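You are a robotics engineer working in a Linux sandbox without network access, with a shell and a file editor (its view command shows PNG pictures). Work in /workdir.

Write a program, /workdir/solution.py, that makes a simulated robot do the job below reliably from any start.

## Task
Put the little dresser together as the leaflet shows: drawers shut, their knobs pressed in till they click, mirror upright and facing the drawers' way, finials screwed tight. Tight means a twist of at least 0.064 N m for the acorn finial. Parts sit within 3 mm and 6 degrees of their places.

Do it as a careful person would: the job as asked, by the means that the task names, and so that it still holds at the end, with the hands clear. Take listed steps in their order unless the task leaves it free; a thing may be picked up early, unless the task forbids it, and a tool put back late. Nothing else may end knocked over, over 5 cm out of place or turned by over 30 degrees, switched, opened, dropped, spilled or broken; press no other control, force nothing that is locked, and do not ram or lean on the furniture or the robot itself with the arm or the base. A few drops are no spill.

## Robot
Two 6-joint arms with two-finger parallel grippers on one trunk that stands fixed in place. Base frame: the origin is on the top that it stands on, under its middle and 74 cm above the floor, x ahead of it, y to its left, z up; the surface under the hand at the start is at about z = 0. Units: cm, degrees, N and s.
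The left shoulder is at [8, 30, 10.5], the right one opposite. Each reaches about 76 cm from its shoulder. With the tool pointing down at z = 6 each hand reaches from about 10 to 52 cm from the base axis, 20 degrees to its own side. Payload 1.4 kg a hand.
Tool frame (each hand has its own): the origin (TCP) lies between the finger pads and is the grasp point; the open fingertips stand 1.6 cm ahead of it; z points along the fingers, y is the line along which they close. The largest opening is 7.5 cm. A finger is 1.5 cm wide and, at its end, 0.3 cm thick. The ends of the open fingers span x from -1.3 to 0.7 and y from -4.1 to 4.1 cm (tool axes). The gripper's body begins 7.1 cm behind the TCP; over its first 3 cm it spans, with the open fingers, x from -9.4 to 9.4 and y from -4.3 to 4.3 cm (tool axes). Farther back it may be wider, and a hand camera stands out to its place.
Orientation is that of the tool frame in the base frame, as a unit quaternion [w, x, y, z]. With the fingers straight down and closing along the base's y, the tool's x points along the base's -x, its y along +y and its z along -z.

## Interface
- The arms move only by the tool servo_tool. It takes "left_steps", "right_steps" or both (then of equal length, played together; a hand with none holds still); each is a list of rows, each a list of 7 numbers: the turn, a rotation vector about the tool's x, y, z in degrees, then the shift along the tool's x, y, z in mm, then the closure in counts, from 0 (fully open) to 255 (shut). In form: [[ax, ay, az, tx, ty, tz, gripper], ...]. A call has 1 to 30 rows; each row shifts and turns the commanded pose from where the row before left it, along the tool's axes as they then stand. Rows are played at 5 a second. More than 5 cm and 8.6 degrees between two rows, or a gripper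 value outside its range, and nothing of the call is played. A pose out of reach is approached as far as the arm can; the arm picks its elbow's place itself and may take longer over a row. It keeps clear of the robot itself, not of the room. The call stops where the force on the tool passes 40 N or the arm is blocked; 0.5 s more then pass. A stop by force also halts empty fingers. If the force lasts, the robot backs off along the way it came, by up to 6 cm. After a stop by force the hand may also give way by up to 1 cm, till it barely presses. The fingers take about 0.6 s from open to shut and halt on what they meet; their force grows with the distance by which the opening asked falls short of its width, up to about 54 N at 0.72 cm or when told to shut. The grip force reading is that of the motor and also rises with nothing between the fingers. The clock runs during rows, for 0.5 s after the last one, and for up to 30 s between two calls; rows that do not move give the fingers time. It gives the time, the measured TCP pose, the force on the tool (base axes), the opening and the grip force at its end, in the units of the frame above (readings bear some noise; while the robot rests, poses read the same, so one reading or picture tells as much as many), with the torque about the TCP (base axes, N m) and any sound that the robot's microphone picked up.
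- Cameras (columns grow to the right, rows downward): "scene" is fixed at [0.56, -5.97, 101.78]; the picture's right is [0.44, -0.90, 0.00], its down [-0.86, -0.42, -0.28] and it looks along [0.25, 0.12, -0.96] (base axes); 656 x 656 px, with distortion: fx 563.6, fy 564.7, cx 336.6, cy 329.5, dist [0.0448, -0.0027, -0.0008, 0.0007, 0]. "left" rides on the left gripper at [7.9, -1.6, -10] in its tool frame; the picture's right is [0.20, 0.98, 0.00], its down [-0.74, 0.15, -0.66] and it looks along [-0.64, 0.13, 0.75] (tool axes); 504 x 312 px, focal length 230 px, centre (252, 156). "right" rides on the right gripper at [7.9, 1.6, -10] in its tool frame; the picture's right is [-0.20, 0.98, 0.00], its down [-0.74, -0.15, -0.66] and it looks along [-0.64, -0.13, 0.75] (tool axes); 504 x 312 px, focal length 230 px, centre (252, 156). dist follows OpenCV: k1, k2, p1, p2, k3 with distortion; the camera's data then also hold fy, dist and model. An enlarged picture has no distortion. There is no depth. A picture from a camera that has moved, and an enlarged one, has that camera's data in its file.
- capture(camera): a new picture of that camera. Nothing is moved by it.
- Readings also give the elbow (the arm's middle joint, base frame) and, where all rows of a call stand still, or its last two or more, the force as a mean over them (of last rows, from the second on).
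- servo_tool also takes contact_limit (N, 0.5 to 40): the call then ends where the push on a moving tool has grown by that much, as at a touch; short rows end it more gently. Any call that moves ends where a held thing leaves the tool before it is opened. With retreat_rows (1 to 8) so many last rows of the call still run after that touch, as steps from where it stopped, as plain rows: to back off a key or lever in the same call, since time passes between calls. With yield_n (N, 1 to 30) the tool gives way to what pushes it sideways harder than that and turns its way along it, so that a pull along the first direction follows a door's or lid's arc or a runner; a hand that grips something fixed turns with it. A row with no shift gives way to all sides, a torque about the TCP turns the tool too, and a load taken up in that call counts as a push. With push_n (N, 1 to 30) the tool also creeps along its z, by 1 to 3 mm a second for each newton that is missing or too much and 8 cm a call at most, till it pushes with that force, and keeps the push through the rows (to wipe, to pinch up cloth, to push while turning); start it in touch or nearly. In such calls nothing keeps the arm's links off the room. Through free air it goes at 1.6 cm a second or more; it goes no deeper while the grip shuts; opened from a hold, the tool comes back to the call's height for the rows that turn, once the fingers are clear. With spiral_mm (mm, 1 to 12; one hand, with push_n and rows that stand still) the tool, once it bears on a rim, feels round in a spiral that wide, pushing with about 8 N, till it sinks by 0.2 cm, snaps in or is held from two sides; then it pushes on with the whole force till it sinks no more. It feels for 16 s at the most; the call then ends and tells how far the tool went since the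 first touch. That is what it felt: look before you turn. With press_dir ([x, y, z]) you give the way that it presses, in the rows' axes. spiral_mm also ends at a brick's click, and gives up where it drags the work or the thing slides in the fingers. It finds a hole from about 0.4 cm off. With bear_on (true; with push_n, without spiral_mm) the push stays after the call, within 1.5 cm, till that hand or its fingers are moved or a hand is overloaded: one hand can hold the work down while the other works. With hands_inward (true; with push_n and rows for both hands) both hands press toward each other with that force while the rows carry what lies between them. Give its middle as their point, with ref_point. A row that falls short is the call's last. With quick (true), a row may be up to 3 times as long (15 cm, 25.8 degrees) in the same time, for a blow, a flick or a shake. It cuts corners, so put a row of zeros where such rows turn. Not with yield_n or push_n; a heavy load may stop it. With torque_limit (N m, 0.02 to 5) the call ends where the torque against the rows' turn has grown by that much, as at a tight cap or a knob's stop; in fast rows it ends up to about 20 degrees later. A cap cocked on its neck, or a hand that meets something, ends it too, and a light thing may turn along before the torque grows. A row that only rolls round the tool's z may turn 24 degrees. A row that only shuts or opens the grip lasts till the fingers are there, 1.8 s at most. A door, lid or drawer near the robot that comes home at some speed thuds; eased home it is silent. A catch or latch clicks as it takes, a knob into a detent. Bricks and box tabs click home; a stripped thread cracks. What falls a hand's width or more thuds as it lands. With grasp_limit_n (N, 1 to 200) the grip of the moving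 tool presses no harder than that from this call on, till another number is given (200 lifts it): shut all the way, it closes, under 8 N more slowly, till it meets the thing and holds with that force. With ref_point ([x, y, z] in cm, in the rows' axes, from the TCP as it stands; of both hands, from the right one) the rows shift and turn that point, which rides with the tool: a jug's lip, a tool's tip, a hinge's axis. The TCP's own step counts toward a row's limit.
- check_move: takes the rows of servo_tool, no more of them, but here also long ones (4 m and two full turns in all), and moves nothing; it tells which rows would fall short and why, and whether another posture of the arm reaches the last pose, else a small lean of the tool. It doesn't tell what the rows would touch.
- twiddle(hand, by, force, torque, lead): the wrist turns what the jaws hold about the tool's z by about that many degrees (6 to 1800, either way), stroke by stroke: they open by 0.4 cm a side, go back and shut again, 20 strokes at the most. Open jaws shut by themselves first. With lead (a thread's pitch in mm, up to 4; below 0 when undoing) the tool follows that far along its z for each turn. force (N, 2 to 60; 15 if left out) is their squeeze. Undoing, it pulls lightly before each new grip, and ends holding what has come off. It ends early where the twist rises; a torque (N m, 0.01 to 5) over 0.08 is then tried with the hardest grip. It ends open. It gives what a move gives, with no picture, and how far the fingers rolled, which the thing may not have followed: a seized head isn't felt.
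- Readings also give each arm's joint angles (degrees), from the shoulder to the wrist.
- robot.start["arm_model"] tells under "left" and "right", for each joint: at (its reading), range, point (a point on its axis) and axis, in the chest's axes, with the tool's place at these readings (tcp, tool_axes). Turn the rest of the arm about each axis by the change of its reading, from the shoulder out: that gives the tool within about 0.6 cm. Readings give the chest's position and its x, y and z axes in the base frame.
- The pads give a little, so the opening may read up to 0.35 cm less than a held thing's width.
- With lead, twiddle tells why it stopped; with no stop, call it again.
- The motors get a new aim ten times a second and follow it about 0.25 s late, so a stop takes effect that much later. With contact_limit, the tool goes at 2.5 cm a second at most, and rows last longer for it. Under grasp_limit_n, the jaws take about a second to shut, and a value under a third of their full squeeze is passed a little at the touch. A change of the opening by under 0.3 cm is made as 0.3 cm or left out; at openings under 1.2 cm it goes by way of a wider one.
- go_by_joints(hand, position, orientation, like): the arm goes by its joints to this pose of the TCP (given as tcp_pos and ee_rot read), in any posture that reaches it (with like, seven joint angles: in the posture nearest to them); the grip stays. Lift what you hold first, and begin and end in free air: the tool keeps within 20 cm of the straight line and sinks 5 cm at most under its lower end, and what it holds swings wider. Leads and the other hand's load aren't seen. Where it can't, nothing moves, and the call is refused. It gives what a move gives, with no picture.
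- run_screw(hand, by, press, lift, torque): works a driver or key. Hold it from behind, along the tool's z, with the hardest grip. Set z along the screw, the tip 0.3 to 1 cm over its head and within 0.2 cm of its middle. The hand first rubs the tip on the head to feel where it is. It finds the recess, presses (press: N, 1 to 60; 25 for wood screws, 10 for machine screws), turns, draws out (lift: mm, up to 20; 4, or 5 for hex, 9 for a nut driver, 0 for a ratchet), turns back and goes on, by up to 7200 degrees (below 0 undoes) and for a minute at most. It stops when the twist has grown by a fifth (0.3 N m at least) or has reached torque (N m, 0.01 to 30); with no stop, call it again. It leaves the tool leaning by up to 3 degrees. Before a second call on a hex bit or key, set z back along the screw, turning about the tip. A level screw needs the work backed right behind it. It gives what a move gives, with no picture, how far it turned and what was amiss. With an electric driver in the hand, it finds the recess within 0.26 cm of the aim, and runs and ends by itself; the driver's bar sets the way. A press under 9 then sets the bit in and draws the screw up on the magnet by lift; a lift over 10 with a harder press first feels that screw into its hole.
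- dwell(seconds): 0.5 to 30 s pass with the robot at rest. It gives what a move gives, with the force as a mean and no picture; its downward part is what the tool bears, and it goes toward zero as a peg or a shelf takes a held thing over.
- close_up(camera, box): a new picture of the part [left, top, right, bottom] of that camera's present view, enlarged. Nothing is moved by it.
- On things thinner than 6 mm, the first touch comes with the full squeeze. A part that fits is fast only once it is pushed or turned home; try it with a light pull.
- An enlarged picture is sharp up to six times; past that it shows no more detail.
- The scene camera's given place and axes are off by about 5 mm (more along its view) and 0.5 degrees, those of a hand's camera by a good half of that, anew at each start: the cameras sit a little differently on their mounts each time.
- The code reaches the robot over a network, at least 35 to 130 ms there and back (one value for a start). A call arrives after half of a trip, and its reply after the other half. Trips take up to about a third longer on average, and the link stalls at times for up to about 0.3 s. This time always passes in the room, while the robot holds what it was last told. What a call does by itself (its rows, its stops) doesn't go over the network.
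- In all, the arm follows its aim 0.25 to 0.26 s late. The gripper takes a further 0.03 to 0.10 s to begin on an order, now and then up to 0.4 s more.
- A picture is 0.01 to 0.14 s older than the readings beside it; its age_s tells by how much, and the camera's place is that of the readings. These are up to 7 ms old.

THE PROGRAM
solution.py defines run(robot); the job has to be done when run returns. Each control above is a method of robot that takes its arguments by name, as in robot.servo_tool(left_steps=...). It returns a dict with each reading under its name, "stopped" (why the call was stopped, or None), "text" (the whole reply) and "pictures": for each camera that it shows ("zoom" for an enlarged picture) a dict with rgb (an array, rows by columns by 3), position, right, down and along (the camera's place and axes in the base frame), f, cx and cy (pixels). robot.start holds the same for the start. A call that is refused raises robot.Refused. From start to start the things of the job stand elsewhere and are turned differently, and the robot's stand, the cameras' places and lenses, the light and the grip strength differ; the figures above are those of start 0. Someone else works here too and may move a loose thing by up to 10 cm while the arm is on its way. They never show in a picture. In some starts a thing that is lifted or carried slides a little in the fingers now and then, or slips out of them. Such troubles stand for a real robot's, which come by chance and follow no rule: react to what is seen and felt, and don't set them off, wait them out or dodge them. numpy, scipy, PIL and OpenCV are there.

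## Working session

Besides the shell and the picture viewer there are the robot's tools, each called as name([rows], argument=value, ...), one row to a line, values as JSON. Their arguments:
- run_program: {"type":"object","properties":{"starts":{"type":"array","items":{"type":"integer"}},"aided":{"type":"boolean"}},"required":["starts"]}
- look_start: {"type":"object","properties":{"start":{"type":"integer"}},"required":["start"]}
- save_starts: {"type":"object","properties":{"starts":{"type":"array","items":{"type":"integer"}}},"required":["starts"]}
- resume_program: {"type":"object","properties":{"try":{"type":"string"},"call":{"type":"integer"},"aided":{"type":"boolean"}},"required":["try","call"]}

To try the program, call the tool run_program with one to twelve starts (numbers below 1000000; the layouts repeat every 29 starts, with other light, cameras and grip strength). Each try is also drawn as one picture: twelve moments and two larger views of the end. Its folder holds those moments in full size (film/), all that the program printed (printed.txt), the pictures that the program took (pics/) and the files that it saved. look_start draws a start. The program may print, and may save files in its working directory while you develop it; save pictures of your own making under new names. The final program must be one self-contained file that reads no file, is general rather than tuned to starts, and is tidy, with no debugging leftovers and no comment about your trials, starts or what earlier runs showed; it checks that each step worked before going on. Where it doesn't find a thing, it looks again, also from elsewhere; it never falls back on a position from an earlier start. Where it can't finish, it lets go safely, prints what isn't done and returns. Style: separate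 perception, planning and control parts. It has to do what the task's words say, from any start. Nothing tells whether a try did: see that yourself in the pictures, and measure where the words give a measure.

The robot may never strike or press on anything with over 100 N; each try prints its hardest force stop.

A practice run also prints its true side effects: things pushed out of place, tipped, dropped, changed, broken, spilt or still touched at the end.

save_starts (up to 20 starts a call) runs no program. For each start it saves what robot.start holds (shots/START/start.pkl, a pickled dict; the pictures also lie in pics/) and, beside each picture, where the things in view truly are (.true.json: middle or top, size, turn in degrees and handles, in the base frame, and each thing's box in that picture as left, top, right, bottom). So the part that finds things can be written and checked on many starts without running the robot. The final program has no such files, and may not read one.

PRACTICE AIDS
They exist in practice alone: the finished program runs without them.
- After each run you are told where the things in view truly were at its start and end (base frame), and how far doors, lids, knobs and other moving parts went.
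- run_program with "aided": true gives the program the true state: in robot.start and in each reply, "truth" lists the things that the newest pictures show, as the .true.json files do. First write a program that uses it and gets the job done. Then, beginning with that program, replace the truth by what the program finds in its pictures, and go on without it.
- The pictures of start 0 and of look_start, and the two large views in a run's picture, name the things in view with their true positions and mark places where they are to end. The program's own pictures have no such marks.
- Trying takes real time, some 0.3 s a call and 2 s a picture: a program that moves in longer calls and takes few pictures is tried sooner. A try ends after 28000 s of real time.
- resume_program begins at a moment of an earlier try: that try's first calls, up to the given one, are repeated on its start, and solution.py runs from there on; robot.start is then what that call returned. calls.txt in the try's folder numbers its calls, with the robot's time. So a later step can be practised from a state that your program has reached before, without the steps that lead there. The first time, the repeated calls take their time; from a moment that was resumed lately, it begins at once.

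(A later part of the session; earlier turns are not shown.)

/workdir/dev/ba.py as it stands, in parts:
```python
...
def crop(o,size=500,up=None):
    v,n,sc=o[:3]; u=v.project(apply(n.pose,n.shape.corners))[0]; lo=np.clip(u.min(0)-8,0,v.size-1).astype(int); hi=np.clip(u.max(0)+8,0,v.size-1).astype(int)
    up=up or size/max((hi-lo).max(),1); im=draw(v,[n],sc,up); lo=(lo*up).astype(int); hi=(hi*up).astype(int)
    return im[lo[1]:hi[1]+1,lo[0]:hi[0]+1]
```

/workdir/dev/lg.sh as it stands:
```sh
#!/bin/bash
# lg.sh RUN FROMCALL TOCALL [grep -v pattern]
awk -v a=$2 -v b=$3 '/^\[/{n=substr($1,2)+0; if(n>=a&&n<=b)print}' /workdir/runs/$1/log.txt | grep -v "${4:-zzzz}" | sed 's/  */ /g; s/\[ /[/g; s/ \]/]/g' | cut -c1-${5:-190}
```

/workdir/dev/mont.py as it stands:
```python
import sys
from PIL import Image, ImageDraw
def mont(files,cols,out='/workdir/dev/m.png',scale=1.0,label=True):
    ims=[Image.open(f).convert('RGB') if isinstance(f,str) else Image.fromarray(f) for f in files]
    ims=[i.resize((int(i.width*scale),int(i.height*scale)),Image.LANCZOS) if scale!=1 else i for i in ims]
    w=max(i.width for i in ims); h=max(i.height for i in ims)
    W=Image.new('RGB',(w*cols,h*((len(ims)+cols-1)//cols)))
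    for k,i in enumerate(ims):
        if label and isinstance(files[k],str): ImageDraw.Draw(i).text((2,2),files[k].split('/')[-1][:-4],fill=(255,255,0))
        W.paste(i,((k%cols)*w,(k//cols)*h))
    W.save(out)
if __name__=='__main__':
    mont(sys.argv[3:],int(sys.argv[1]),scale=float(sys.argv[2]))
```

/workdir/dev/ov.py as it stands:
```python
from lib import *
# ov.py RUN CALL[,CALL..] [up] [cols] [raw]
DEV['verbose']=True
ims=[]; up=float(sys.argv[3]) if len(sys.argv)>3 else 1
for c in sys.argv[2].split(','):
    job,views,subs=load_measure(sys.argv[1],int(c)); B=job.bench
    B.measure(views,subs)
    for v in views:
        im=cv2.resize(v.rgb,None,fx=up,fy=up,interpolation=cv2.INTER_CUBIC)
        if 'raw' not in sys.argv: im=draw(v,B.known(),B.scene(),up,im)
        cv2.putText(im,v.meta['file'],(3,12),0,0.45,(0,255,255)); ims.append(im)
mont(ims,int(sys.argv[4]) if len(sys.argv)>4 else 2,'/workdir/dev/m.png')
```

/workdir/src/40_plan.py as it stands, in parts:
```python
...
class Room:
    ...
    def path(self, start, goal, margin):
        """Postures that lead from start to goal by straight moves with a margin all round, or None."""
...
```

View /workdir/runs/028_start7/film.png

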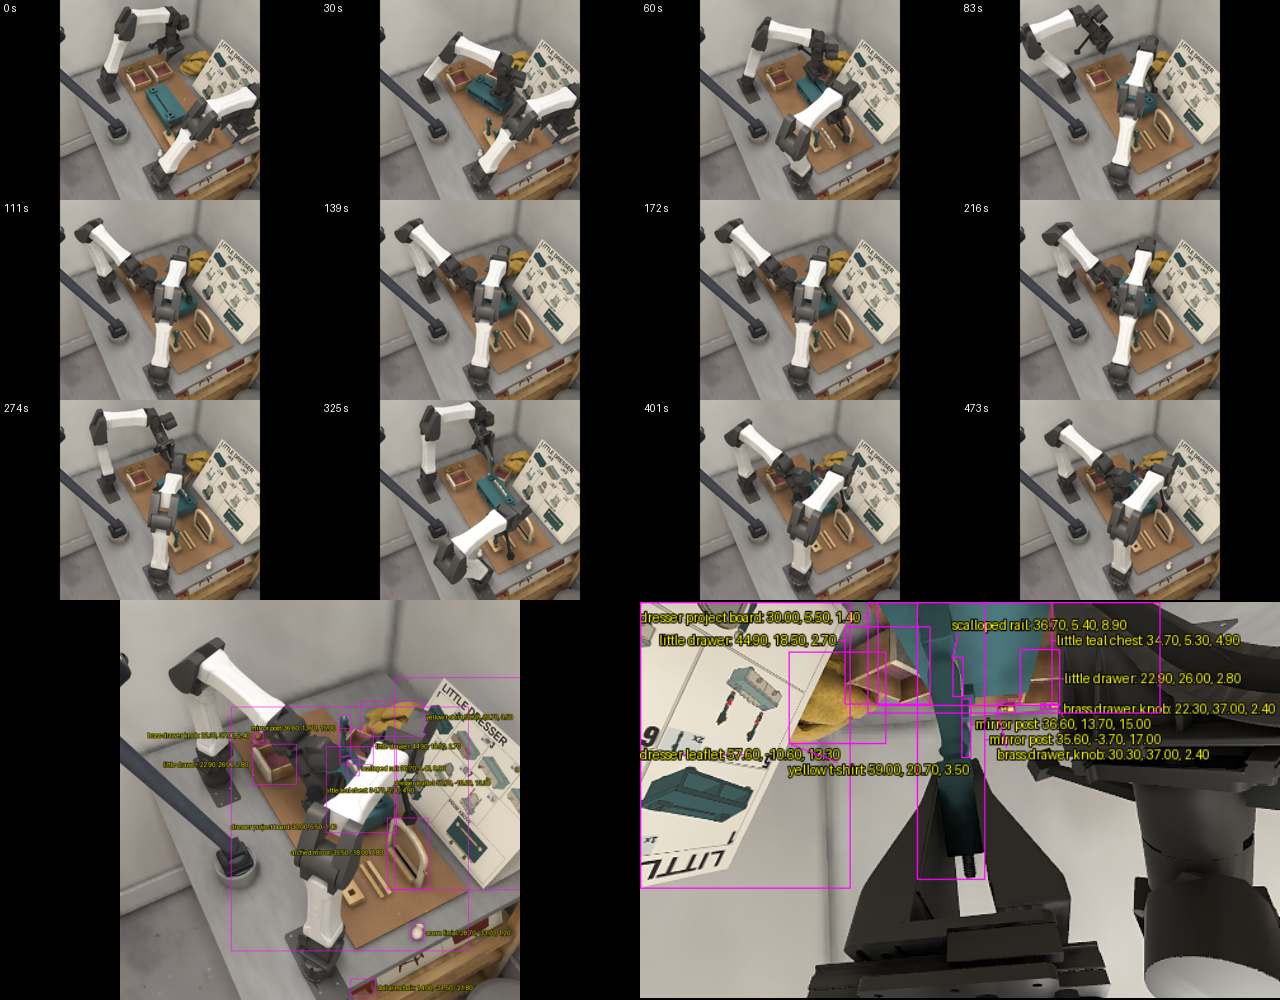

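```bash
cd /workdir; python3 - <<'EOF'
import sys,glob; sys.path.insert(0,'dev')
from mont import mont
from PIL import Image
import numpy as np
fs=sorted(glob.glob('runs/028_start7/film/*.png'))[1:9]
ims=[np.array(Image.open(f).convert('RGB').crop((220,80,440,250)).resize((370,286),Image.LANCZOS)) for f in fs]
print(fs); mont(ims,4)
EOF
grep -n "travel" runs/028_start7/log.txt | sed 's/  */ /g' | cut -c1-100 | head -16
```

```text
['runs/028_start7/film/01_30s.png', 'runs/028_start7/film/02_60s.png', 'runs/028_start7/film/03_83s.png', 'runs/028_start7/film/04_111s.png', 'runs/028_start7/film/05_139s.png', 'runs/028_start7/film/06_172s.png', 'runs/028_start7/film/07_216s.png', 'runs/028_start7/film/08_274s.png']
7:[2 12s] travel left to [24.6 11.64 13.55] q [-39. 5. 6. -12. 0. 39.] left [ 0.13 -0.32 -0.09 -0.49
19:[15 40s] travel left to [31.07 16.46 13.22] q [-33. 11. 1. -11. 0. -34.] left [-0.03 -0.45 -0.04 
36:[28 62s] travel right to [ 27.98 -18.12 9.79] q [ 22. -10. 29. -29. 23. 66.] left [ 0.05 -0.16 0.
44:[36 76s] travel left to [27.34 30.18 19.74] q [ 0. -28. 22. -24. 0. 0.] left [-0.09 0.7 0.45 -0.4
45:[38 84s] travel right to [37.4 5.24 13.28] q [ 46. 38. -37. -19. 17. 42.] left [ 0.38 1.1 -1.18 0
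46:[40 93s] travel left to [27.94 3.45 10.32] q [-61. -16. 47. -82. 15. -27.] left [ 0.24 -0.43 -0.2
147:[148 214s] travel left to [20.89 -7.38 13.23] q [ -58. -9. 47. -105. -30. -12.] left [ 0.05 0.19
155:[156 227s] travel right to [ 26.98 -29.64 19.39] q [ 0. -28. 22. -24. 0. 0.] left [-1.04 1.36 -0
156:[158 235s] travel left to [37.06 15.18 22.2 ] q [ -2. 6. 2. -15. -70. -82.] left [-0.33 -0.05 -0
157:[159 239s] travel right to [36.13 9.52 14.39] q [ 50. 13. 10. -75. 1. -38.] left [ 0.65 -0.1 -0.
216:[212 315s] travel right to [ 21.17 -22.25 16.69] q [ 1. -26. 28. -2. 40. 90.] left [-0.68 0.54 -
225:[220 330s] travel right to [37.32 -3.38 21.81] q [ 31. 19. -28. -14. 34. 53.] left [-0.31 -0.36 
226:[221 337s] travel left to [28.28 -0.42 11.75] q [-60. -2. 25. -56. -0. -66.] left [ 0.29 -0.05 -
```

View /workdir/dev/m.png

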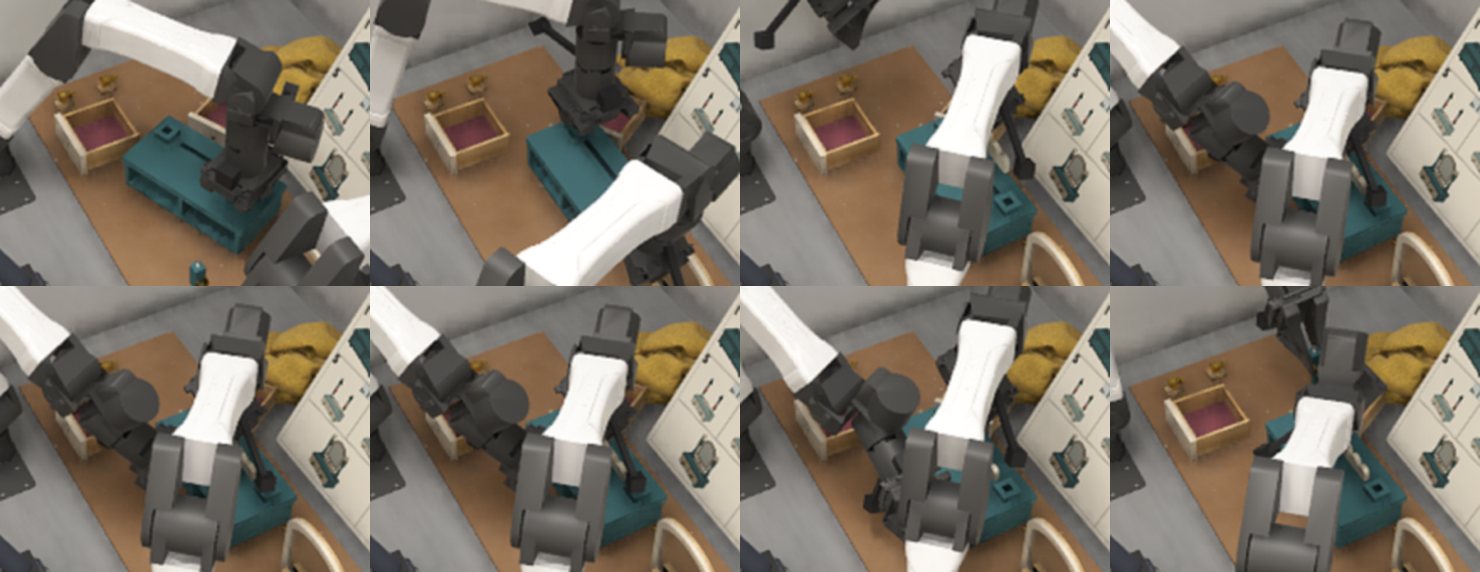

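```bash
cd /workdir; ls runs/028_start7/p0[01]*.png; head -14 runs/028_start7/calls.txt | tr '\n' ';'; dev/lg.sh 028_start7 0 13 'zz' 170 | head -24; python3 - <<'EOF'
import sys,glob; sys.path.insert(0,'dev')
from mont import mont
fs=[f for f in sorted(glob.glob('runs/028_start7/p0[01]*.png')) if 'zoom' not in f][:2]+[f for f in sorted(glob.glob('runs/027_start7/p0[01]*.png')) if 'zoom' not in f][:2]
mont(fs,2,scale=0.9)
EOF
```

```text
runs/028_start7/p003_left.png
runs/028_start7/p005_zoom.png
runs/028_start7/p013_left.png
runs/028_start7/p016_left.png
runs/028_start7/p018_zoom.png
1 9.3 s servo_tool;2 12.3 s servo_tool;3 12.4 s capture;4 14.1 s servo_tool;5 14.2 s close_up;6 15.8 s servo_tool;7 17.2 s servo_tool;8 23.8 s servo_tool;9 30.4 s servo_tool;10 31.4 s servo_tool;11 32.5 s servo_tool;12 34.1 s servo_tool;13 34.2 s capture;14 35.4 s servo_tool;[0 0s] == survey
[0 0s] measure 1 drawer ev 0.00/0 mv 0.00/0.0 ABSENT drawer ev 0.91/268 mv 0.07/0.0 rail ev 0.00/0 mv 0.00/0.0 ABSENT post ev 0.00/0 mv 0.00/0.0 ABSENT post ev 0.00/0 mv 
[0 0s] measure 1 drawer ev 0.00/0 mv 0.00/0.0 ABSENT drawer ev 0.00/0 mv 0.00/0.0 ABSENT rail ev 0.00/0 mv 0.00/0.0 ABSENT post ev 0.00/0 mv 0.00/0.0 ABSENT post ev 0.00/
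[0 0s] == chest
[0 0s] take chest left z [0. 0. -1.] x [-1. -0.01 -0.] depth 1.25 score 42.46
[1 9s] gap left 4.359999999999999 None -> 4.41 0.0
[2 12s] travel left to [24.6 11.64 13.55] q [-39. 5. 6. -12. 0. 39.] left [0.13 -0.32 -0.09 -0.49 -0.25 0.03] cpu 0.0
[3 12s] measure 1 chest ev 0.86/253 mv 0.15/0.1 hands 0.83/1.1 0.00/0.0 cpu 0.1
[4 14s] glide left want [-0.78 0.3 2.01 -4. -1. 0.68] left [-0.17 0.24 0.11 0.18 0.28 -0.32] err [-0.1 0.11 -0.15]
[5 14s] measure 1 chest ev 0.83/200 mv 0.05/0.0 hands 0.14/0.1 0.00/0.0 cpu 0.1
[6 16s] glide left want [-0.38 0.69 3.82 -4.11 0.27 -0.07] left [-0.08 0.03 -0.07 -0.08 0.05 -0.06] err [0.04 -0.05 0.01]
[7 17s] gap left 0 45 -> 2.96 40.2
[9 30s] glide left want [-10.9 29.3 -39.87 10.56 -0.07 -148.06] left [-0.37 0.61 -0.22 0.17 -0.99 -0.58] err [-0.39 -0.44 -0.42]
[11 32s] gap left 4.5600000000000005 None -> 4.56 0.0
[12 34s] glide left want [-0.06 0.7 -5.7 5. 0. 0.06] left [-0.16 0.53 -0.46 -0.17 0.1 0.16] err [0.1 -0.24 -0.16]
[13 34s] measure 1 chest ev 0.74/245 mv 0.42/0.1 hands 0.46/1.0 0.00/0.0 cpu 0.1
[13 34s] take chest left z [0. 0. -1.] x [-0.39 0.92 0.] depth 1.0 score 6.58
```

View /workdir/dev/m.png

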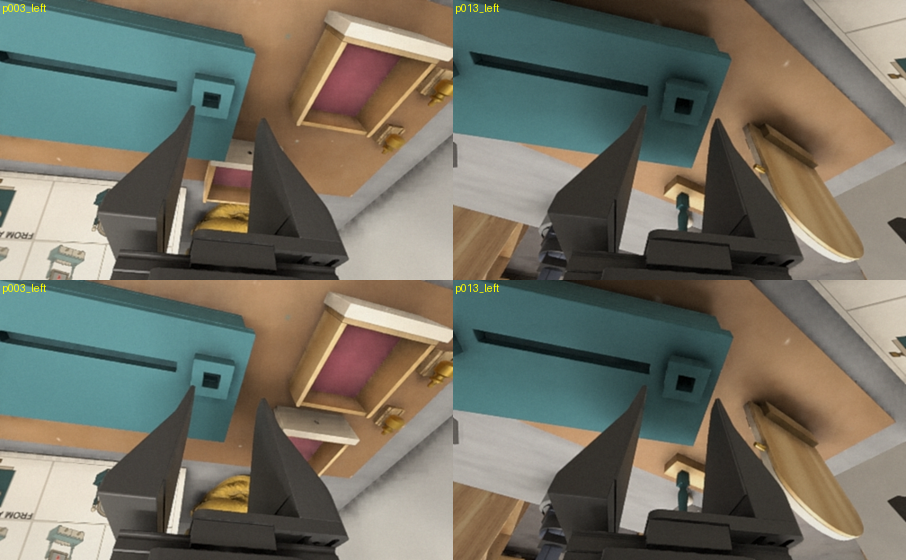

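```bash
cd /workdir/dev; python3 ov.py 028_start0 290 1.2 2 2>&1 | cut -c1-250
```

```text
[0 0s]   measure 4 mirror ev 0.71/1219 mv 0.10/0.1 chest ev 0.00/0 mv 0.00/0.0 ABSENT post ev 0.00/0 mv 0.00/0.0 ABSENT post ev 0.00/0 mv 0.00/0.0 ABSENT hands 0.23/0.5 0.14/0.2 cpu 0.8
```

View /workdir/dev/m.png

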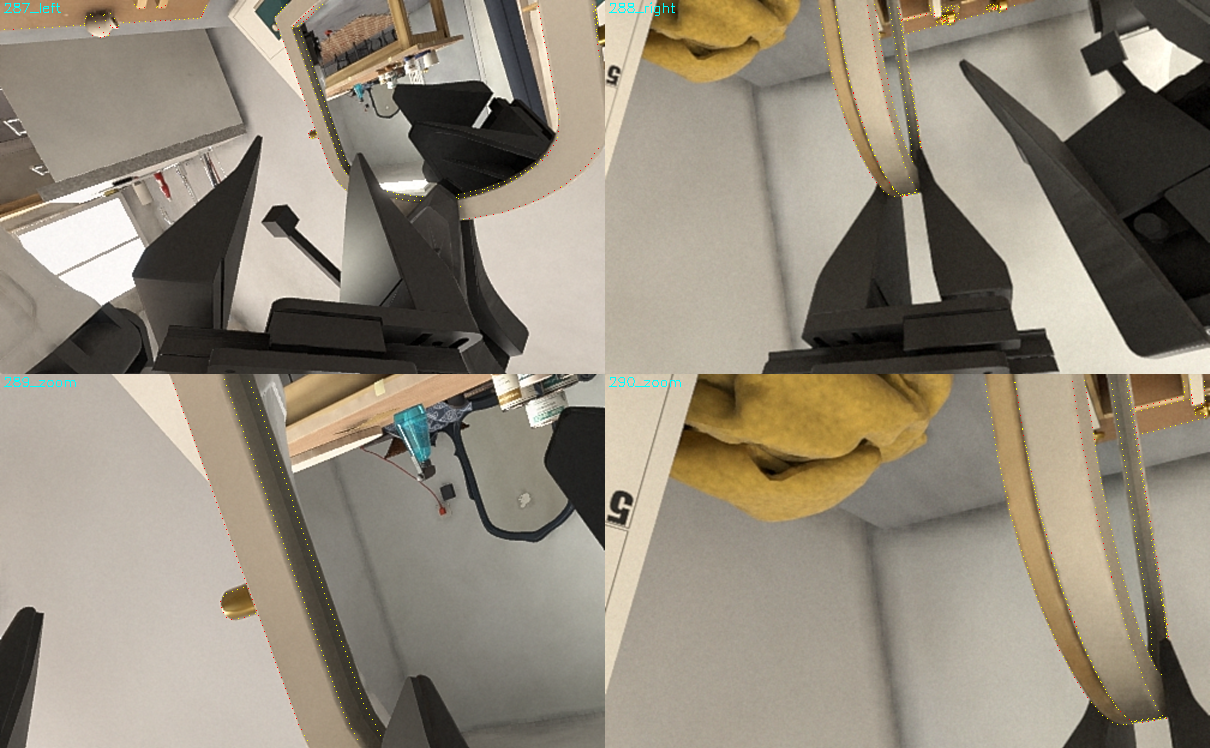

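```bash
cd /workdir; wc -l src/*.py; cat src/55_skills.py
```

```text
    15 src/00_head.py
   179 src/10_geom.py
    95 src/20_shapes.py
   115 src/25_kit.py
   385 src/30_vision.py
   200 src/35_bench.py
   314 src/40_plan.py
   224 src/45_planner.py
   338 src/50_control.py
   237 src/55_skills.py
   157 src/60_job.py
  2259 total


class Worker:
    """Moves that need both the eyes and the hands: going, looking, taking and putting in."""

    def __init__(self, robot):
        self.link = Link(robot)
        self.bench = Bench(self.link)
        self.planner = Planner(self.bench)

    def travel(self, hand, goal, insist=True):
        """Goes round everything to a posture. If need be, the other arm makes way."""
        self.unbrace(hand)
        for margin, yielding in ((1.5, False), (1.5, True), (0.8, False)):
            if yielding and not (insist and not hand.other.load and self.rest(hand.other)):
                continue
            way = self.planner.room(hand).path(hand.posture, goal, margin)
            if way is not None:
                with contextlib.suppress(Guarded):
                    return hand.follow(way[1:], 0.8)
        raise Trouble(f'the {hand.side} arm found no free way')

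    def rest(self, hand):
        """Draws an arm back over its own base. Tells whether it had to move."""
        self.unbrace(hand)
        if np.abs(hand.posture - REST).max() < 5:
            return False
        self.travel(hand, REST, insist=False)
        return True

    def make_way(self, hand, tools):
        """Sends the other arm to rest unless it is well clear of where a hand is to work."""
        joints = hand.kinematics.solve(np.array(tools))
        if bead_gaps(np.concatenate(hand.body.spheres(joints, hand.gap)[:3], 1), hand.other.bulk()).min() < 4:
            self.rest(hand.other)

    def watch(self, hand, points, **wishes):
        """Takes a hand's camera to where it sees some points. Tells whether there is such a place."""
        goal = self.planner.vantage(hand, points, **wishes)
        if goal is not None and np.abs(goal - hand.posture).max() > 0.2:
            self.travel(hand, goal, insist=False)
        return goal is not None

    def look(self, hands, subjects, points=None, wide=True, doubt=1.0):
        """Measures some parts in new pictures. Tells whether all of them were seen."""
        views = [self.bench.view(hand) for hand in hands if wide]
        views += [view for view in (self.bench.close_view(hand, points) for hand in hands if points is not None) if view]
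        for part in subjects:
            part.loosen(doubt)
        return bool(views) and len(self.bench.measure(views, subjects)) == len(subjects)

    def take(self, part, choice, force=30):
        """Closes a hand on a part, looking at it on the way in."""
        hand, grip = choice.hand, choice.grip
        part.place(choice.start)
        planned = part.pose
        self.make_way(hand, [planned @ grip.tool])
        hand.set_gap(grip.width + self.planner.SPARE)
        back = self.planner.room(hand).retreat(hand.kinematics.solve(planned @ grip.tool), 3.5)
        self.travel(hand, hand.reach(pose(back) @ planned @ grip.tool))
        for first in (True, False):
            near = apply(part.pose, grip.point + 2.2 * np.array(list(itertools.product((-1, 1), repeat=3))))
            if not self.look([hand], [part], near if not first or part.kind.turned else None, first, 1.0 if first else 0.4):
                part.known = False
                raise Trouble(f'the {part.name} is not where it was')
            if first:
                hand.glide(pose(unit(back) * max(norm(back) - 1.6, 1.9)) @ part.pose @ grip.tool)
        hand.settle(part.pose @ grip.tool, tolerance=0.15 if part.kind.turned else 0.2, tries=2)
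        for rise in (0.05, 0.1, 0.2, 0.3):
            shut = moved_beads(hand.pose[None], finger_beads(grip.width - PAD_GIVE))
            if box_gaps(shut, self.planner.obstacles([part]))[0] < 0.2:
                hand.glide(shift(z=rise) @ part.pose @ grip.tool)
        hand.set_gap(0, force)
        if not -0.55 < hand.gap - grip.width < 0.3:
            self.let_go(hand, grip.width)
            raise Trouble(f'the fingers missed the {part.name}')
        held = inverse(hand.pose) @ part.pose
        axis, point = held[:3, :3] @ grip.axis, apply(held, grip.point)
        held = shift(y=-point[1]) @ turn_about(point, np.cross(axis, EY), angle_between(axis, EY)) @ held
        part.ride(hand.node, hand.pose @ held, ((0.2, 0.08, 0.2), (1.5, 3.0, 1.5)), inverse(held))
        hand.load = part

    def lift(self, hand):
        """Raises what a hand has taken, a little at first in case the fingers have caught something fixed."""
        low = hand.pose
        hand.glide(shift(z=1.5) @ low, pace=0.2, free=False)
        if hand.pose[2, 3] < low[2, 3] + 0.5 and np.abs(hand.push).max() > 0.7:
            name = hand.load.name
            self.let_go(hand)
            raise Trouble(f'the {name} would not lift')
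        hand.glide(shift(z=LIFT) @ low, pace=0.3)

    def let_go(self, hand, width=None, retreat=None):
        """Opens the fingers a little and draws them off whatever they held, through some poses if given."""
        part, hand.load = hand.load, None
        if part and part.parent is hand.node:
            part.lay(self.bench.resting(part))
        hand.relax()
        hand.set_gap(min((width or hand.gap + 0.2) + self.planner.SPARE, OPEN))
        hand.glide(*retreat or [pose(self.planner.room(hand).retreat(hand.posture, 2.0)) @ hand.pose], pace=0.4)

    def move(self, part, choice):
        """Takes a part and sets it down elsewhere."""
        if choice is None:
            raise Trouble(f'the {part.name} cannot be brought into reach')
        hand = choice.hand
        self.take(part, choice)
        self.lift(hand)
        self.make_way(hand, [choice.end @ inverse(part.local)])
        self.travel(hand, hand.reach(shift(z=2.5) @ choice.end @ inverse(part.local)))
        if not self.look([hand], [part], part.corners):
            raise Trouble(f'the {part.name} has left the hand')
        hand.settle(shift(z=0.5) @ choice.end @ inverse(part.local), tolerance=0.12)
        hand.glide(shift(z=-0.05) @ choice.end @ inverse(part.local), pace=0.08, free=False)
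        part.lay(choice.end)
        self.let_go(hand)

    def fetch(self, seat, hands, hover, until, liking=None, grip=30, aside=np.eye(4)):
        """Takes a part and carries it to its line, hover short of the seat, in a grip that lets it go in as far as until."""
        part = seat.part
        ends = [seat.pose(hover) @ aside, seat.pose(until)]
        choice = self.planner.choose(part, ends, hands, liking=liking)
        if choice is None:
            self.move(part, self.planner.station(part, ends, hands))
            choice = self.planner.choose(part, ends, hands, liking=liking)
        if choice is None:
            raise Trouble(f'no grip suits the {part.name}')
        hand = choice.hand
        seat.local = seat.local @ inverse(seat.pose(until)) @ choice.end
        self.take(part, choice, grip)
        if seat.cornered:
            self.planner.pick_corner(hand, seat)
        self.lift(hand)
        self.make_way(hand, [seat.tool(short) for short in (hover, until)])
        self.travel(hand, hand.reach(seat.pose(hover) @ aside @ inverse(part.local)))
        return hand

    @staticmethod
    def swept(hand, tools, gap):
        """Spheres that fill an arm at some poses of its tool: as they lie, and as the robot reads them."""
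        joints = hand.kinematics.nearest(tools, hand.offset)
        return [np.concatenate(hand.body.spheres(postures, gap)[:parts], 1).reshape(-1, 4)
                for postures, parts in ((joints, 3), (joints - hand.offset, 2))]

    def watch_entry(self, hand, seat, until, toward):
        """Brings the other hand's camera to where it sees the part enter, from another side."""
        ahead = self.swept(hand, [seat.tool(seat.depth + 0.6, 1, 1), seat.tool(until)], hand.gap + 1.5)
        self.watch(hand.other, seat.landmarks(), spheres=ahead, across=seat.entry - hand.camera.pose[:3, 3], toward=toward)

    def brace(self, hand, seat, spheres, force):
        """Holds the chest down behind a seat with a hand's shut fingers."""
        self.unbrace(hand)
        if hand.gap > 0.2:
            hand.set_gap(0, 15)
        goal = self.planner.brace(hand, seat, spheres)
        if goal is None:
            raise Trouble('there is no room to hold the chest down')
        local = inverse(self.bench.chest.pose) @ hand.kinematics.forward(goal)
        self.travel(hand, hand.reach(shift(z=2.0) @ self.bench.chest.pose @ local), insist=False)
        self.look([hand], [self.bench.chest])
        hand.bracing = self.bench.chest.pose @ local
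        hand.glide(hand.bracing, pace=0.12, free=False)
        hand.press(hand.bracing, -force * EZ, apply(hand.bracing, FINGERTIP))

    @staticmethod
    def unbrace(hand):
        if hand.bracing is not None:
            hand.bracing = None
            hand.relax()
            hand.glide(shift(z=2.0) @ hand.pose, pace=0.3)

    def check(self, seat, first=False):
        """Measures a part against its seat with both hands' cameras."""
        subjects = [seat.part] + [node for node in seat.base.chain() if node is not self.bench.board]
        subjects += self.bench.posts * (seat.part is self.bench.mirror)
        if not self.look(self.link.hands, subjects, seat.landmarks(1.2), first, 1.0 if first else 0.5):
            raise Trouble(f'the {seat.part.name} or its seat is not where it was')

    def line_up(self, hand, seat, *stage, tolerance=0.1):
        """Brings a held part to a stage of its way, in free air."""
        for _ in range(3):
            hand.settle(seat.tool(*stage), apply(seat.pose(*stage), seat.tip), tolerance, 3)
            self.check(seat)
            aim = seat.pose(*stage)
            miss = apply(aim, seat.tip) - apply(seat.part.pose, seat.tip)
            if norm(np.cross(miss, seat.way_in)) < 1.3 * tolerance and norm(miss) < 0.25 and seat.part.angle_to(aim) < 2:
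                break

    def enter(self, hand, seat, force):
        """Lets a held part find its opening, with a light push that sways more and more."""
        self.check(seat, first=True)
        for _ in range(8):
            self.line_up(hand, seat, seat.depth + 0.35, 1, 1)
            hand.glide(seat.tool(seat.depth - 0.15, 1, 1), pace=0.06, free=False)
            if seat.cornered and not self.hook_in(hand, seat, force):
                hand.relax()
                continue
            for sway in (0.1, 0.25, 0.45):
                if seat.short() > seat.depth - 0.28:
                    hand.press(seat.tool(min(seat.short(), seat.depth) - 0.2), force * seat.way_in, seat.entry, sway, 14)
            if seat.depth - seat.catch - 0.1 < seat.short() < seat.depth - 0.2:
                hand.press(seat.tool(seat.depth - seat.catch - 0.3), force * seat.way_in, seat.entry, 0.1, 12)
            self.check(seat)
            hand.relax()
            if seat.short() < seat.depth - seat.catch:
                return
        raise Trouble(f'the {seat.part.name} would not go in')

    def hook_in(self, hand, seat, force):
        """Draws a leading corner against the walls, sinks it and sets the part straight. Tells whether it sank."""
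        tip, drawing = apply(seat.pose(seat.depth), seat.tip), -0.15 * force * seat.pose()[:3, :3] @ seat.inward
        hand.press(seat.tool(seat.depth - 0.2, -0.8, 1), 0.15 * force * seat.way_in + drawing, tip)
        for sway in (0.0, 0.2):
            if seat.short(seat.tip) > seat.depth - 0.4:
                hand.press(seat.tool(seat.depth - 0.55, -0.8, np.array([0.7, 1, 1])), 0.75 * force * seat.way_in + drawing, tip, sway, 10)
        self.check(seat)
        sank = seat.short(seat.tip) < seat.depth - 0.3
        if sank:
            hand.press(seat.tool(seat.depth - 0.65, -0.8), force * seat.way_in + drawing, seat.entry, 0, 12)
        return sank

    def push_home(self, hand, seat, forces):
        """Pushes a held part on, harder and harder, until it is seen in its place."""
        hand.glide(seat.tool(0), pace=0.08, free=False)
        for force in forces:
            hand.press(seat.tool(-0.05), force * seat.way_in, seat.entry, 0.15, 10)
            self.check(seat)
            if seat.short() < 0.1:
                break
        hand.relax()
        if seat.short() > 0.25:
            raise Trouble(f'the {seat.part.name} would not go home')

    def leave(self, hand, seat, retreat=None):
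        """Lets go of a part in its seat."""
        seat.part.ride(seat.base, seat.pose(max(seat.short(), 0)), seat.play, pose(seat.mouth))
        self.let_go(hand, retreat=retreat)
```

```bash
cd /workdir; cat src/60_job.py; cat src/25_kit.py
```

```text
# ======================================================================================================
# The job
# ======================================================================================================

class Job(Worker):
    def survey(self):
        bench = self.bench
        views = bench.find_board()
        if not bench.find(bench.chest, views, bench.board.middle, 14):
            raise Trouble('the chest was not found')
        for finial in bench.finials:
            bench.find(finial, views, apply(bench.board.pose, (25, -5, 0)), 24)

    def set_chest(self):
        chest = self.bench.chest
        for _ in range(6):
            route = self.planner.chest_route()
            if not route:
                return
            choice = self.planner.drag(route)
            if choice is None:
                raise Trouble('the chest cannot be reached')
            hand = choice.hand
            self.take(chest, choice, 45)
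            self.make_way(hand, [frame @ choice.grip.tool for frame in choice.end[::4]])
            hand.glide(*[frame @ inverse(chest.local) for frame in choice.end], pace=0.5, free=False)
            self.let_go(hand)
            self.look([hand], [chest], doubt=2)

    def drawer_seat(self, index):
        return Seat(self.bench.drawers[index], self.bench.chest, shift((5.3, -5.3)[index], -5.635, 4.02), EY, (0, 9.63, 0), 9.63,
                    0.8, ((0.06, 0.4, 0.08), (0.5, 0.3, 0.6)), (1.5, 0, 0), (0, 0, 0.1))

    def put_drawer(self, index):
        seat = self.drawer_seat(index)
        hand = self.fetch(seat, [self.link.left], seat.depth + 1.8, 3.0)
        grip = inverse(seat.part.local)
        lifting = [shift(z=rise) @ turn_about((0, -0.25, 2.1), EX, lean) @ grip for rise, lean in ((1.5, 5), (3.0, 15), (4.2, 25))]
        shutting = shift(0, -1.25, 1.0) @ turn(EX, 25) @ pose(axes=grip[:3, :3]) @ pose(-FINGERTIP)
        ahead = [seat.pose(3.0) @ tool for tool in [grip] + lifting] + [seat.pose() @ shutting]
        self.brace(hand.other, seat, self.swept(hand, ahead, 3.0), 14)
        self.enter(hand, seat, 1.5)
        for short in (6.0, 3.0):
            hand.glide(seat.tool(short), pace=0.15, free=False)
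            if seat.short() > short + 0.5:
                hand.press(seat.tool(short), 1.5 * seat.way_in, seat.entry, 0.3, 14)
                hand.relax()
        self.check(seat)
        if seat.short() > 5:
            raise Trouble('the drawer jams')
        seat.local = shift(z=-0.15) @ seat.local
        self.leave(hand, seat, [seat.part.pose @ tool for tool in lifting])
        self.shut_drawer(hand, seat, shutting)
        self.unbrace(hand.other)

    def shut_drawer(self, hand, seat, shutting):
        self.check(seat, first=True)
        before = seat.pose(seat.short() + 0.9) @ shutting
        above = shift(z=max(hand.pose[2, 3] - before[2, 3], 2.2)) @ before
        hand.glide(above)
        hand.set_gap(0, 15)
        hand.glide(before)
        hand.glide(seat.pose() @ shutting, pace=0.12, free=False)
        for force in (3, 7, 12):
            hand.press(seat.pose() @ shutting, force * seat.way_in, apply(seat.pose() @ shutting, FINGERTIP))
            seat.part.place(seat.pose(np.clip((seat.pose() @ shutting - hand.pose)[:3, 3] @ seat.way_in, 0, 3)))
            hand.relax()
            self.check(seat, first=True)
            if seat.short() < 0.15:
                break
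        hand.glide(seat.pose(1.5) @ shutting, shift(z=2.5) @ seat.pose(1.5) @ shutting)
        if seat.short() > 0.25:
            raise Trouble('the drawer would not shut')

    def knob_seat(self, index):
        return Seat(self.bench.knobs[index], self.bench.drawers[index], shift(0, -0.99, 0.1) @ turn(EX, -90), EZ, (0, 0, 0.88), 0.88,
                    0.3, ((0.02, 0.02, 0.2), (1.0, 1.0, 0)))

    def put_knob(self, index):
        seat = self.knob_seat(index)
        hand = self.fetch(seat, [self.link.left], seat.depth + 1.6, 0, liking=lambda tool: 2 * tool[:3, 2] @ seat.way_in, grip=54)
        self.brace(hand.other, seat, self.swept(hand, [seat.tool(0)], 3.5), 22)
        self.link.sounds.clear()
        self.enter(hand, seat, 2.0)
        self.click_in(hand, seat)
        self.leave(hand, seat)
        self.check(seat)
        self.unbrace(hand.other)

    def click_in(self, hand, seat):
        """Presses a knob harder and harder till it is heard. The other hand bears down and pushes back."""
        other = hand.other
        for force in (5, 8, 11, 14, 17, 20, 24):
            if self.link.heard('snap', 'click'):
                break
            holding = -max(22, 10 + force) * EZ - 0.7 * max(force - 7, 0) * seat.way_in
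            try:
                self.link.play({hand: hand.pressing(seat.tool(0), force * seat.way_in, seat.entry, 0.05, 10),
                                other: other.pressing(other.bracing, holding, apply(other.bracing, FINGERTIP))})
            except Blocked:
                break
            self.check(seat)
        self.link.play({hand: hand.easing(), other: other.easing()})
        if not self.link.heard('snap', 'click'):
            raise Trouble('the knob did not click')

    def rail_seat(self):
        return Seat(self.bench.rail, self.bench.chest, shift(0, 2.07, 6.6), -EZ, (0, 0, 0), 0.8, 0.4,
                    ((0.05, 0.05, 0.1), (3.0, 0.5, 0.4)), (11, 3.2, 0), (0.2, 0.2, 0), (6.0, 0.4, 0))

    def put_rail(self):
        seat = self.rail_seat()
        hand = self.fetch(seat, self.link.hands, seat.depth + 2.0, 0)
        self.watch_entry(hand, seat, 0, None)
        self.enter(hand, seat, 2.0)
        self.push_home(hand, seat, (3, 8, 14, 20, 27))
        self.leave(hand, seat)
        self.check(seat)

    def post_seat(self, index):
        return Seat(self.bench.posts[index], self.bench.chest, flat((-8.8, 8.8)[index], 2.07, 6.64, 180 * index), -EZ, (0, 0, 0), 1.95, 0.5,
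                    ((0.03, 0.03, 0.15), (1.0, 1.0, 1.5)), (7, 7, 0), (0.2, 0.2, 0), (0.6, 0.6, 0))

    def put_post(self, index):
        seat = self.post_seat(index)
        hand = self.fetch(seat, self.link.hands, seat.depth + 1.6, 0, grip=54)
        self.watch_entry(hand, seat, 0, None)
        self.enter(hand, seat, 2.0)
        self.push_home(hand, seat, (3, 8, 14, 20, 27))
        self.leave(hand, seat)
        self.check(seat)

    def mirror_seat(self):
        return Seat(self.bench.mirror, self.bench.chest, shift(0, 2.11, 10.62), -EZ, (0, -0.04, 7.52), 2.95, 0.6,
                    ((0.1, 0.1, 0.1), (5.0, 0.3, 0.5)), (0, 2.5, 0), (0.1, 0, 0), (7.9, 0, 0))

    def put_mirror(self):
        seat = self.mirror_seat()
        hover = seat.depth + 0.8
        hand = self.fetch(seat, self.link.hands, hover, 0, grip=45, aside=shift(y=-3.0))
        self.watch_entry(hand, seat, 0, self.bench.chest.pose[:3, 1])
        self.check(seat, first=True)
        hand.settle(seat.pose(hover) @ shift(y=-2.0) @ inverse(seat.part.local))
        hand.glide(seat.tool(hover), pace=0.12, free=False)
        self.enter(hand, seat, 1.0)
        self.line_up(hand, seat, 1.6)
        self.push_home(hand, seat, (1.5, 3, 6))
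        self.leave(hand, seat)
        self.check(seat)

    def steps(self):
        return [('survey', self.survey), ('chest', self.set_chest), ('drawer0', lambda: self.put_drawer(0)),
                ('drawer1', lambda: self.put_drawer(1)), ('knob0', lambda: self.put_knob(0)), ('knob1', lambda: self.put_knob(1)),
                ('rail', self.put_rail), ('post0', lambda: self.put_post(0)), ('post1', lambda: self.put_post(1)),
                ('mirror', self.put_mirror)]


class Kind:
    """One sort of part.

    Holds are (point, closing axis, width, cost) in its frame; a turned part can be spun about its z to suit them.
    Attitudes are the poses in which it may lie, with its middle over the origin of a level top."""

    def __init__(self, name, shape, colour, holds=(), attitudes=(), turned=False, foot=None, depths=(0.3, 0.7, 1.0, 1.25)):
        self.name, self.shape, self.colour, self.turned = name, shape, colour, turned
        self.boxes = np.stack([shape.low, shape.high], 1)
        if foot is not None:
            self.boxes = np.vstack([self.boxes, [foot]])
        lattice = np.vstack([np.stack(np.meshgrid(*(np.linspace(a, b, int((b - a) / 1.5) + 2) for a, b in zip(*corners))),
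                                      -1).reshape(-1, 3) for corners in self.boxes])
        if turned:
            lattice = shape.corners
        lattice = lattice[np.unique(np.round(lattice / 0.5), axis=0, return_index=True)[1]]
        self.beads = np.c_[lattice, np.zeros(len(lattice))]
        self.attitudes = [self._lying(attitude) for attitude in attitudes]
        self.grips = [Grip(np.array(point, float), sign * axis, angle, depth, width, cost)
                      for point, axis, width, cost in holds for sign in ((1,) if turned else (1, -1))
                      for angle in range(0, 360, 5) for depth in depths]

    def _lying(self, attitude):
        middle = apply(attitude, self.shape.middle)
        return shift(-middle[0], -middle[1], -apply(attitude, self.beads[:, :3])[:, 2].min()) @ attitude


class Grip:
    """A pose of the tool in a part's frame. The hold's point lies between the pads, by depth ahead of the TCP."""

    def __init__(self, point, axis, angle, depth, width, cost):
        self.point, self.axis, self.width, self.cost = point, axis, width, cost + 0.5 * depth
        self.tool = pose(point, np.c_[np.cross(axis, -EZ), axis, -EZ]) @ turn(EY, angle) @ shift(0.3 - 0.3 * depth, 0, -depth)


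UPRIGHT = np.eye(4)
BOARD = Kind('board', board_shape(), CORK)
CHEST = Kind('chest', chest_shape(), TEAL, [((x, 2.07, 8.35), axis, 2.96, 0) for x in (-8.8, 8.8) for axis in (EX, EY)],
             [UPRIGHT], foot=((-10.5, -5.0, 0), (10.5, 5.0, 1.22)))
DRAWER = Kind('drawer', drawer_shape(), FELT, [((0, -0.25, 0.7), EY, 1.5, 0)], [turn(EX, -1.6)])
KNOB = Kind('knob', knob_shape(), BRASS, [((0, 0, -1.5), EY, 2.0, 0)], [turn(EX, 90)], turned=True, depths=(1.42,))
RAIL = Kind('rail', rail_shape(), CREAM, [((0, 0, 2.6), EY, 0.8, 0)], [UPRIGHT, turn(EX, 90)])
POST = Kind('post', post_shape(), TEAL, [((0, 0, 11.6), EY, 1.58, 0), ((0, 0, 13.6), EY, 1.58, 0.1), ((0, 0, 13.7), EX, 1.58, 0.3)],
            [turn(EX, 90), turn(EX, -90), turn(EY, -90)])
MIRROR = Kind('mirror', mirror_shape(), CREAM, [((x, 0, 13.6 - 0.05 * x * x), EY, 1.18, 0.15 * abs(x)) for x in (0, -1.5, 1.5, -2.5, 2.5, -3.5, 3.5)],
              [turn(EX, 90), turn(EX, -90)])
FINIAL = Kind('finial', finial_shape(), CREAM, [((0, 0, 2.0), EY, 2.4, 0)], [turn(EX, 85), turn(EX, 122), UPRIGHT], turned=True)

BOARD_TOP, CHEST_TOP = 0.6, 7.4

# How the kit is laid out in the holders of its board, with the play that each holder leaves (cm, degrees).
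KIT = [(DRAWER, shift(-20.5, y, 2.82) @ turn(EX, -1.6) @ shift(y=-4.3), (0.3, 0.3, 0.02), (0.2, 0.1, 1.5)) for y in (-7.1, 6.4)]
KIT += [(KNOB, shift(-31.5, y, 2.39) @ turn(EX, -90), (0.1, 0.02, 0.2), (1.0, 3.0, 0)) for y in (1.0, -7.0)]
KIT += [(RAIL, shift(23.5, -2.5, BOARD_TOP), (0.2, 0.08, 0.02), (3.0, 0.1, 0.7))]
KIT += [(POST, flat(x, -9.5, BOARD_TOP, yaw), (0.1, 0.1, 0.03), (4.0, 4.0, 3.0)) for x, yaw in ((17.5, 0), (24.5, 180))]
KIT += [(MIRROR, shift(23.5, 5.5, BOARD_TOP), (0.2, 0.08, 0.02), (2.0, 0.1, 0.7))]


class Seat:
    """Where a part belongs on another one.

    It goes in along an axis, first touches at the point mouth (both in its own frame) and then has depth to go.
    Once in by catch, it has surely found the opening. In place, it has some play (cm, degrees) about that point.
    It is offered with a lean (a rotation vector in degrees) and shifted by an offset. Where the half sizes of its end
    are given as corner, the lean makes a corner lead, which is set inside the opening by that offset."""

    def __init__(self, part, base, local, axis, mouth, depth, catch, play, lean=(0, 0, 0), offset=(0, 0, 0), corner=(0, 0, 0)):
        self.part, self.base, self.local, self.depth, self.catch, self.play = part, base, local, depth, catch, play
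        self.axis, self.mouth, self.lean, self.offset, self.corner = (np.array(v, float) for v in (axis, mouth, lean, offset, corner))
        self.cornered = self.corner.any()

    @property
    def inward(self):
        """Signs that lead from the leading corner to the middle of the part's end."""
        return np.sign(np.cross(self.lean, self.axis)) if self.cornered else np.ones(3)

    @property
    def tip(self):
        return self.mouth - self.inward * self.corner

    def pose(self, short=0.0, offset=0.0, lean=0.0):
        """The part's pose when it still has so far to go, with shares of its offset and its lean."""
        leaning = self.lean * lean
        return (self.base.pose @ self.local @ pose(offset * self.inward * self.offset - short * self.axis)
                @ turn_about(self.tip, leaning, norm(leaning)))

    def tool(self, *stage):
        """The pose of the tool that holds the part at such a stage."""
        return self.pose(*stage) @ inverse(self.part.local)

    @property
    def way_in(self):
        return self.pose()[:3, :3] @ self.axis

    @property
    def entry(self):
        return apply(self.pose(self.depth), self.mouth)

    def landmarks(self, room=0.0):
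        """Points round the part's leading end, just before it enters."""
        corners = self.part.shape.corners
        leading = corners[np.abs((corners - self.mouth) @ self.axis) < 0.3]
        leading = np.array(list(itertools.product(*zip(leading.min(0) - room, leading.max(0) + room))))
        return apply(self.pose(self.depth + 0.5), leading)

    def short(self, point=None):
        """How far the part, or a point of it, still has to go."""
        point = self.mouth if point is None else point
        return float((apply(self.pose(), point) - apply(self.part.pose, point)) @ self.way_in)

    def aside(self):
        """How far the part's leading end lies beside its line, as a vector."""
        return apply(self.part.pose, self.mouth) - apply(self.pose(self.short()), self.mouth)
```

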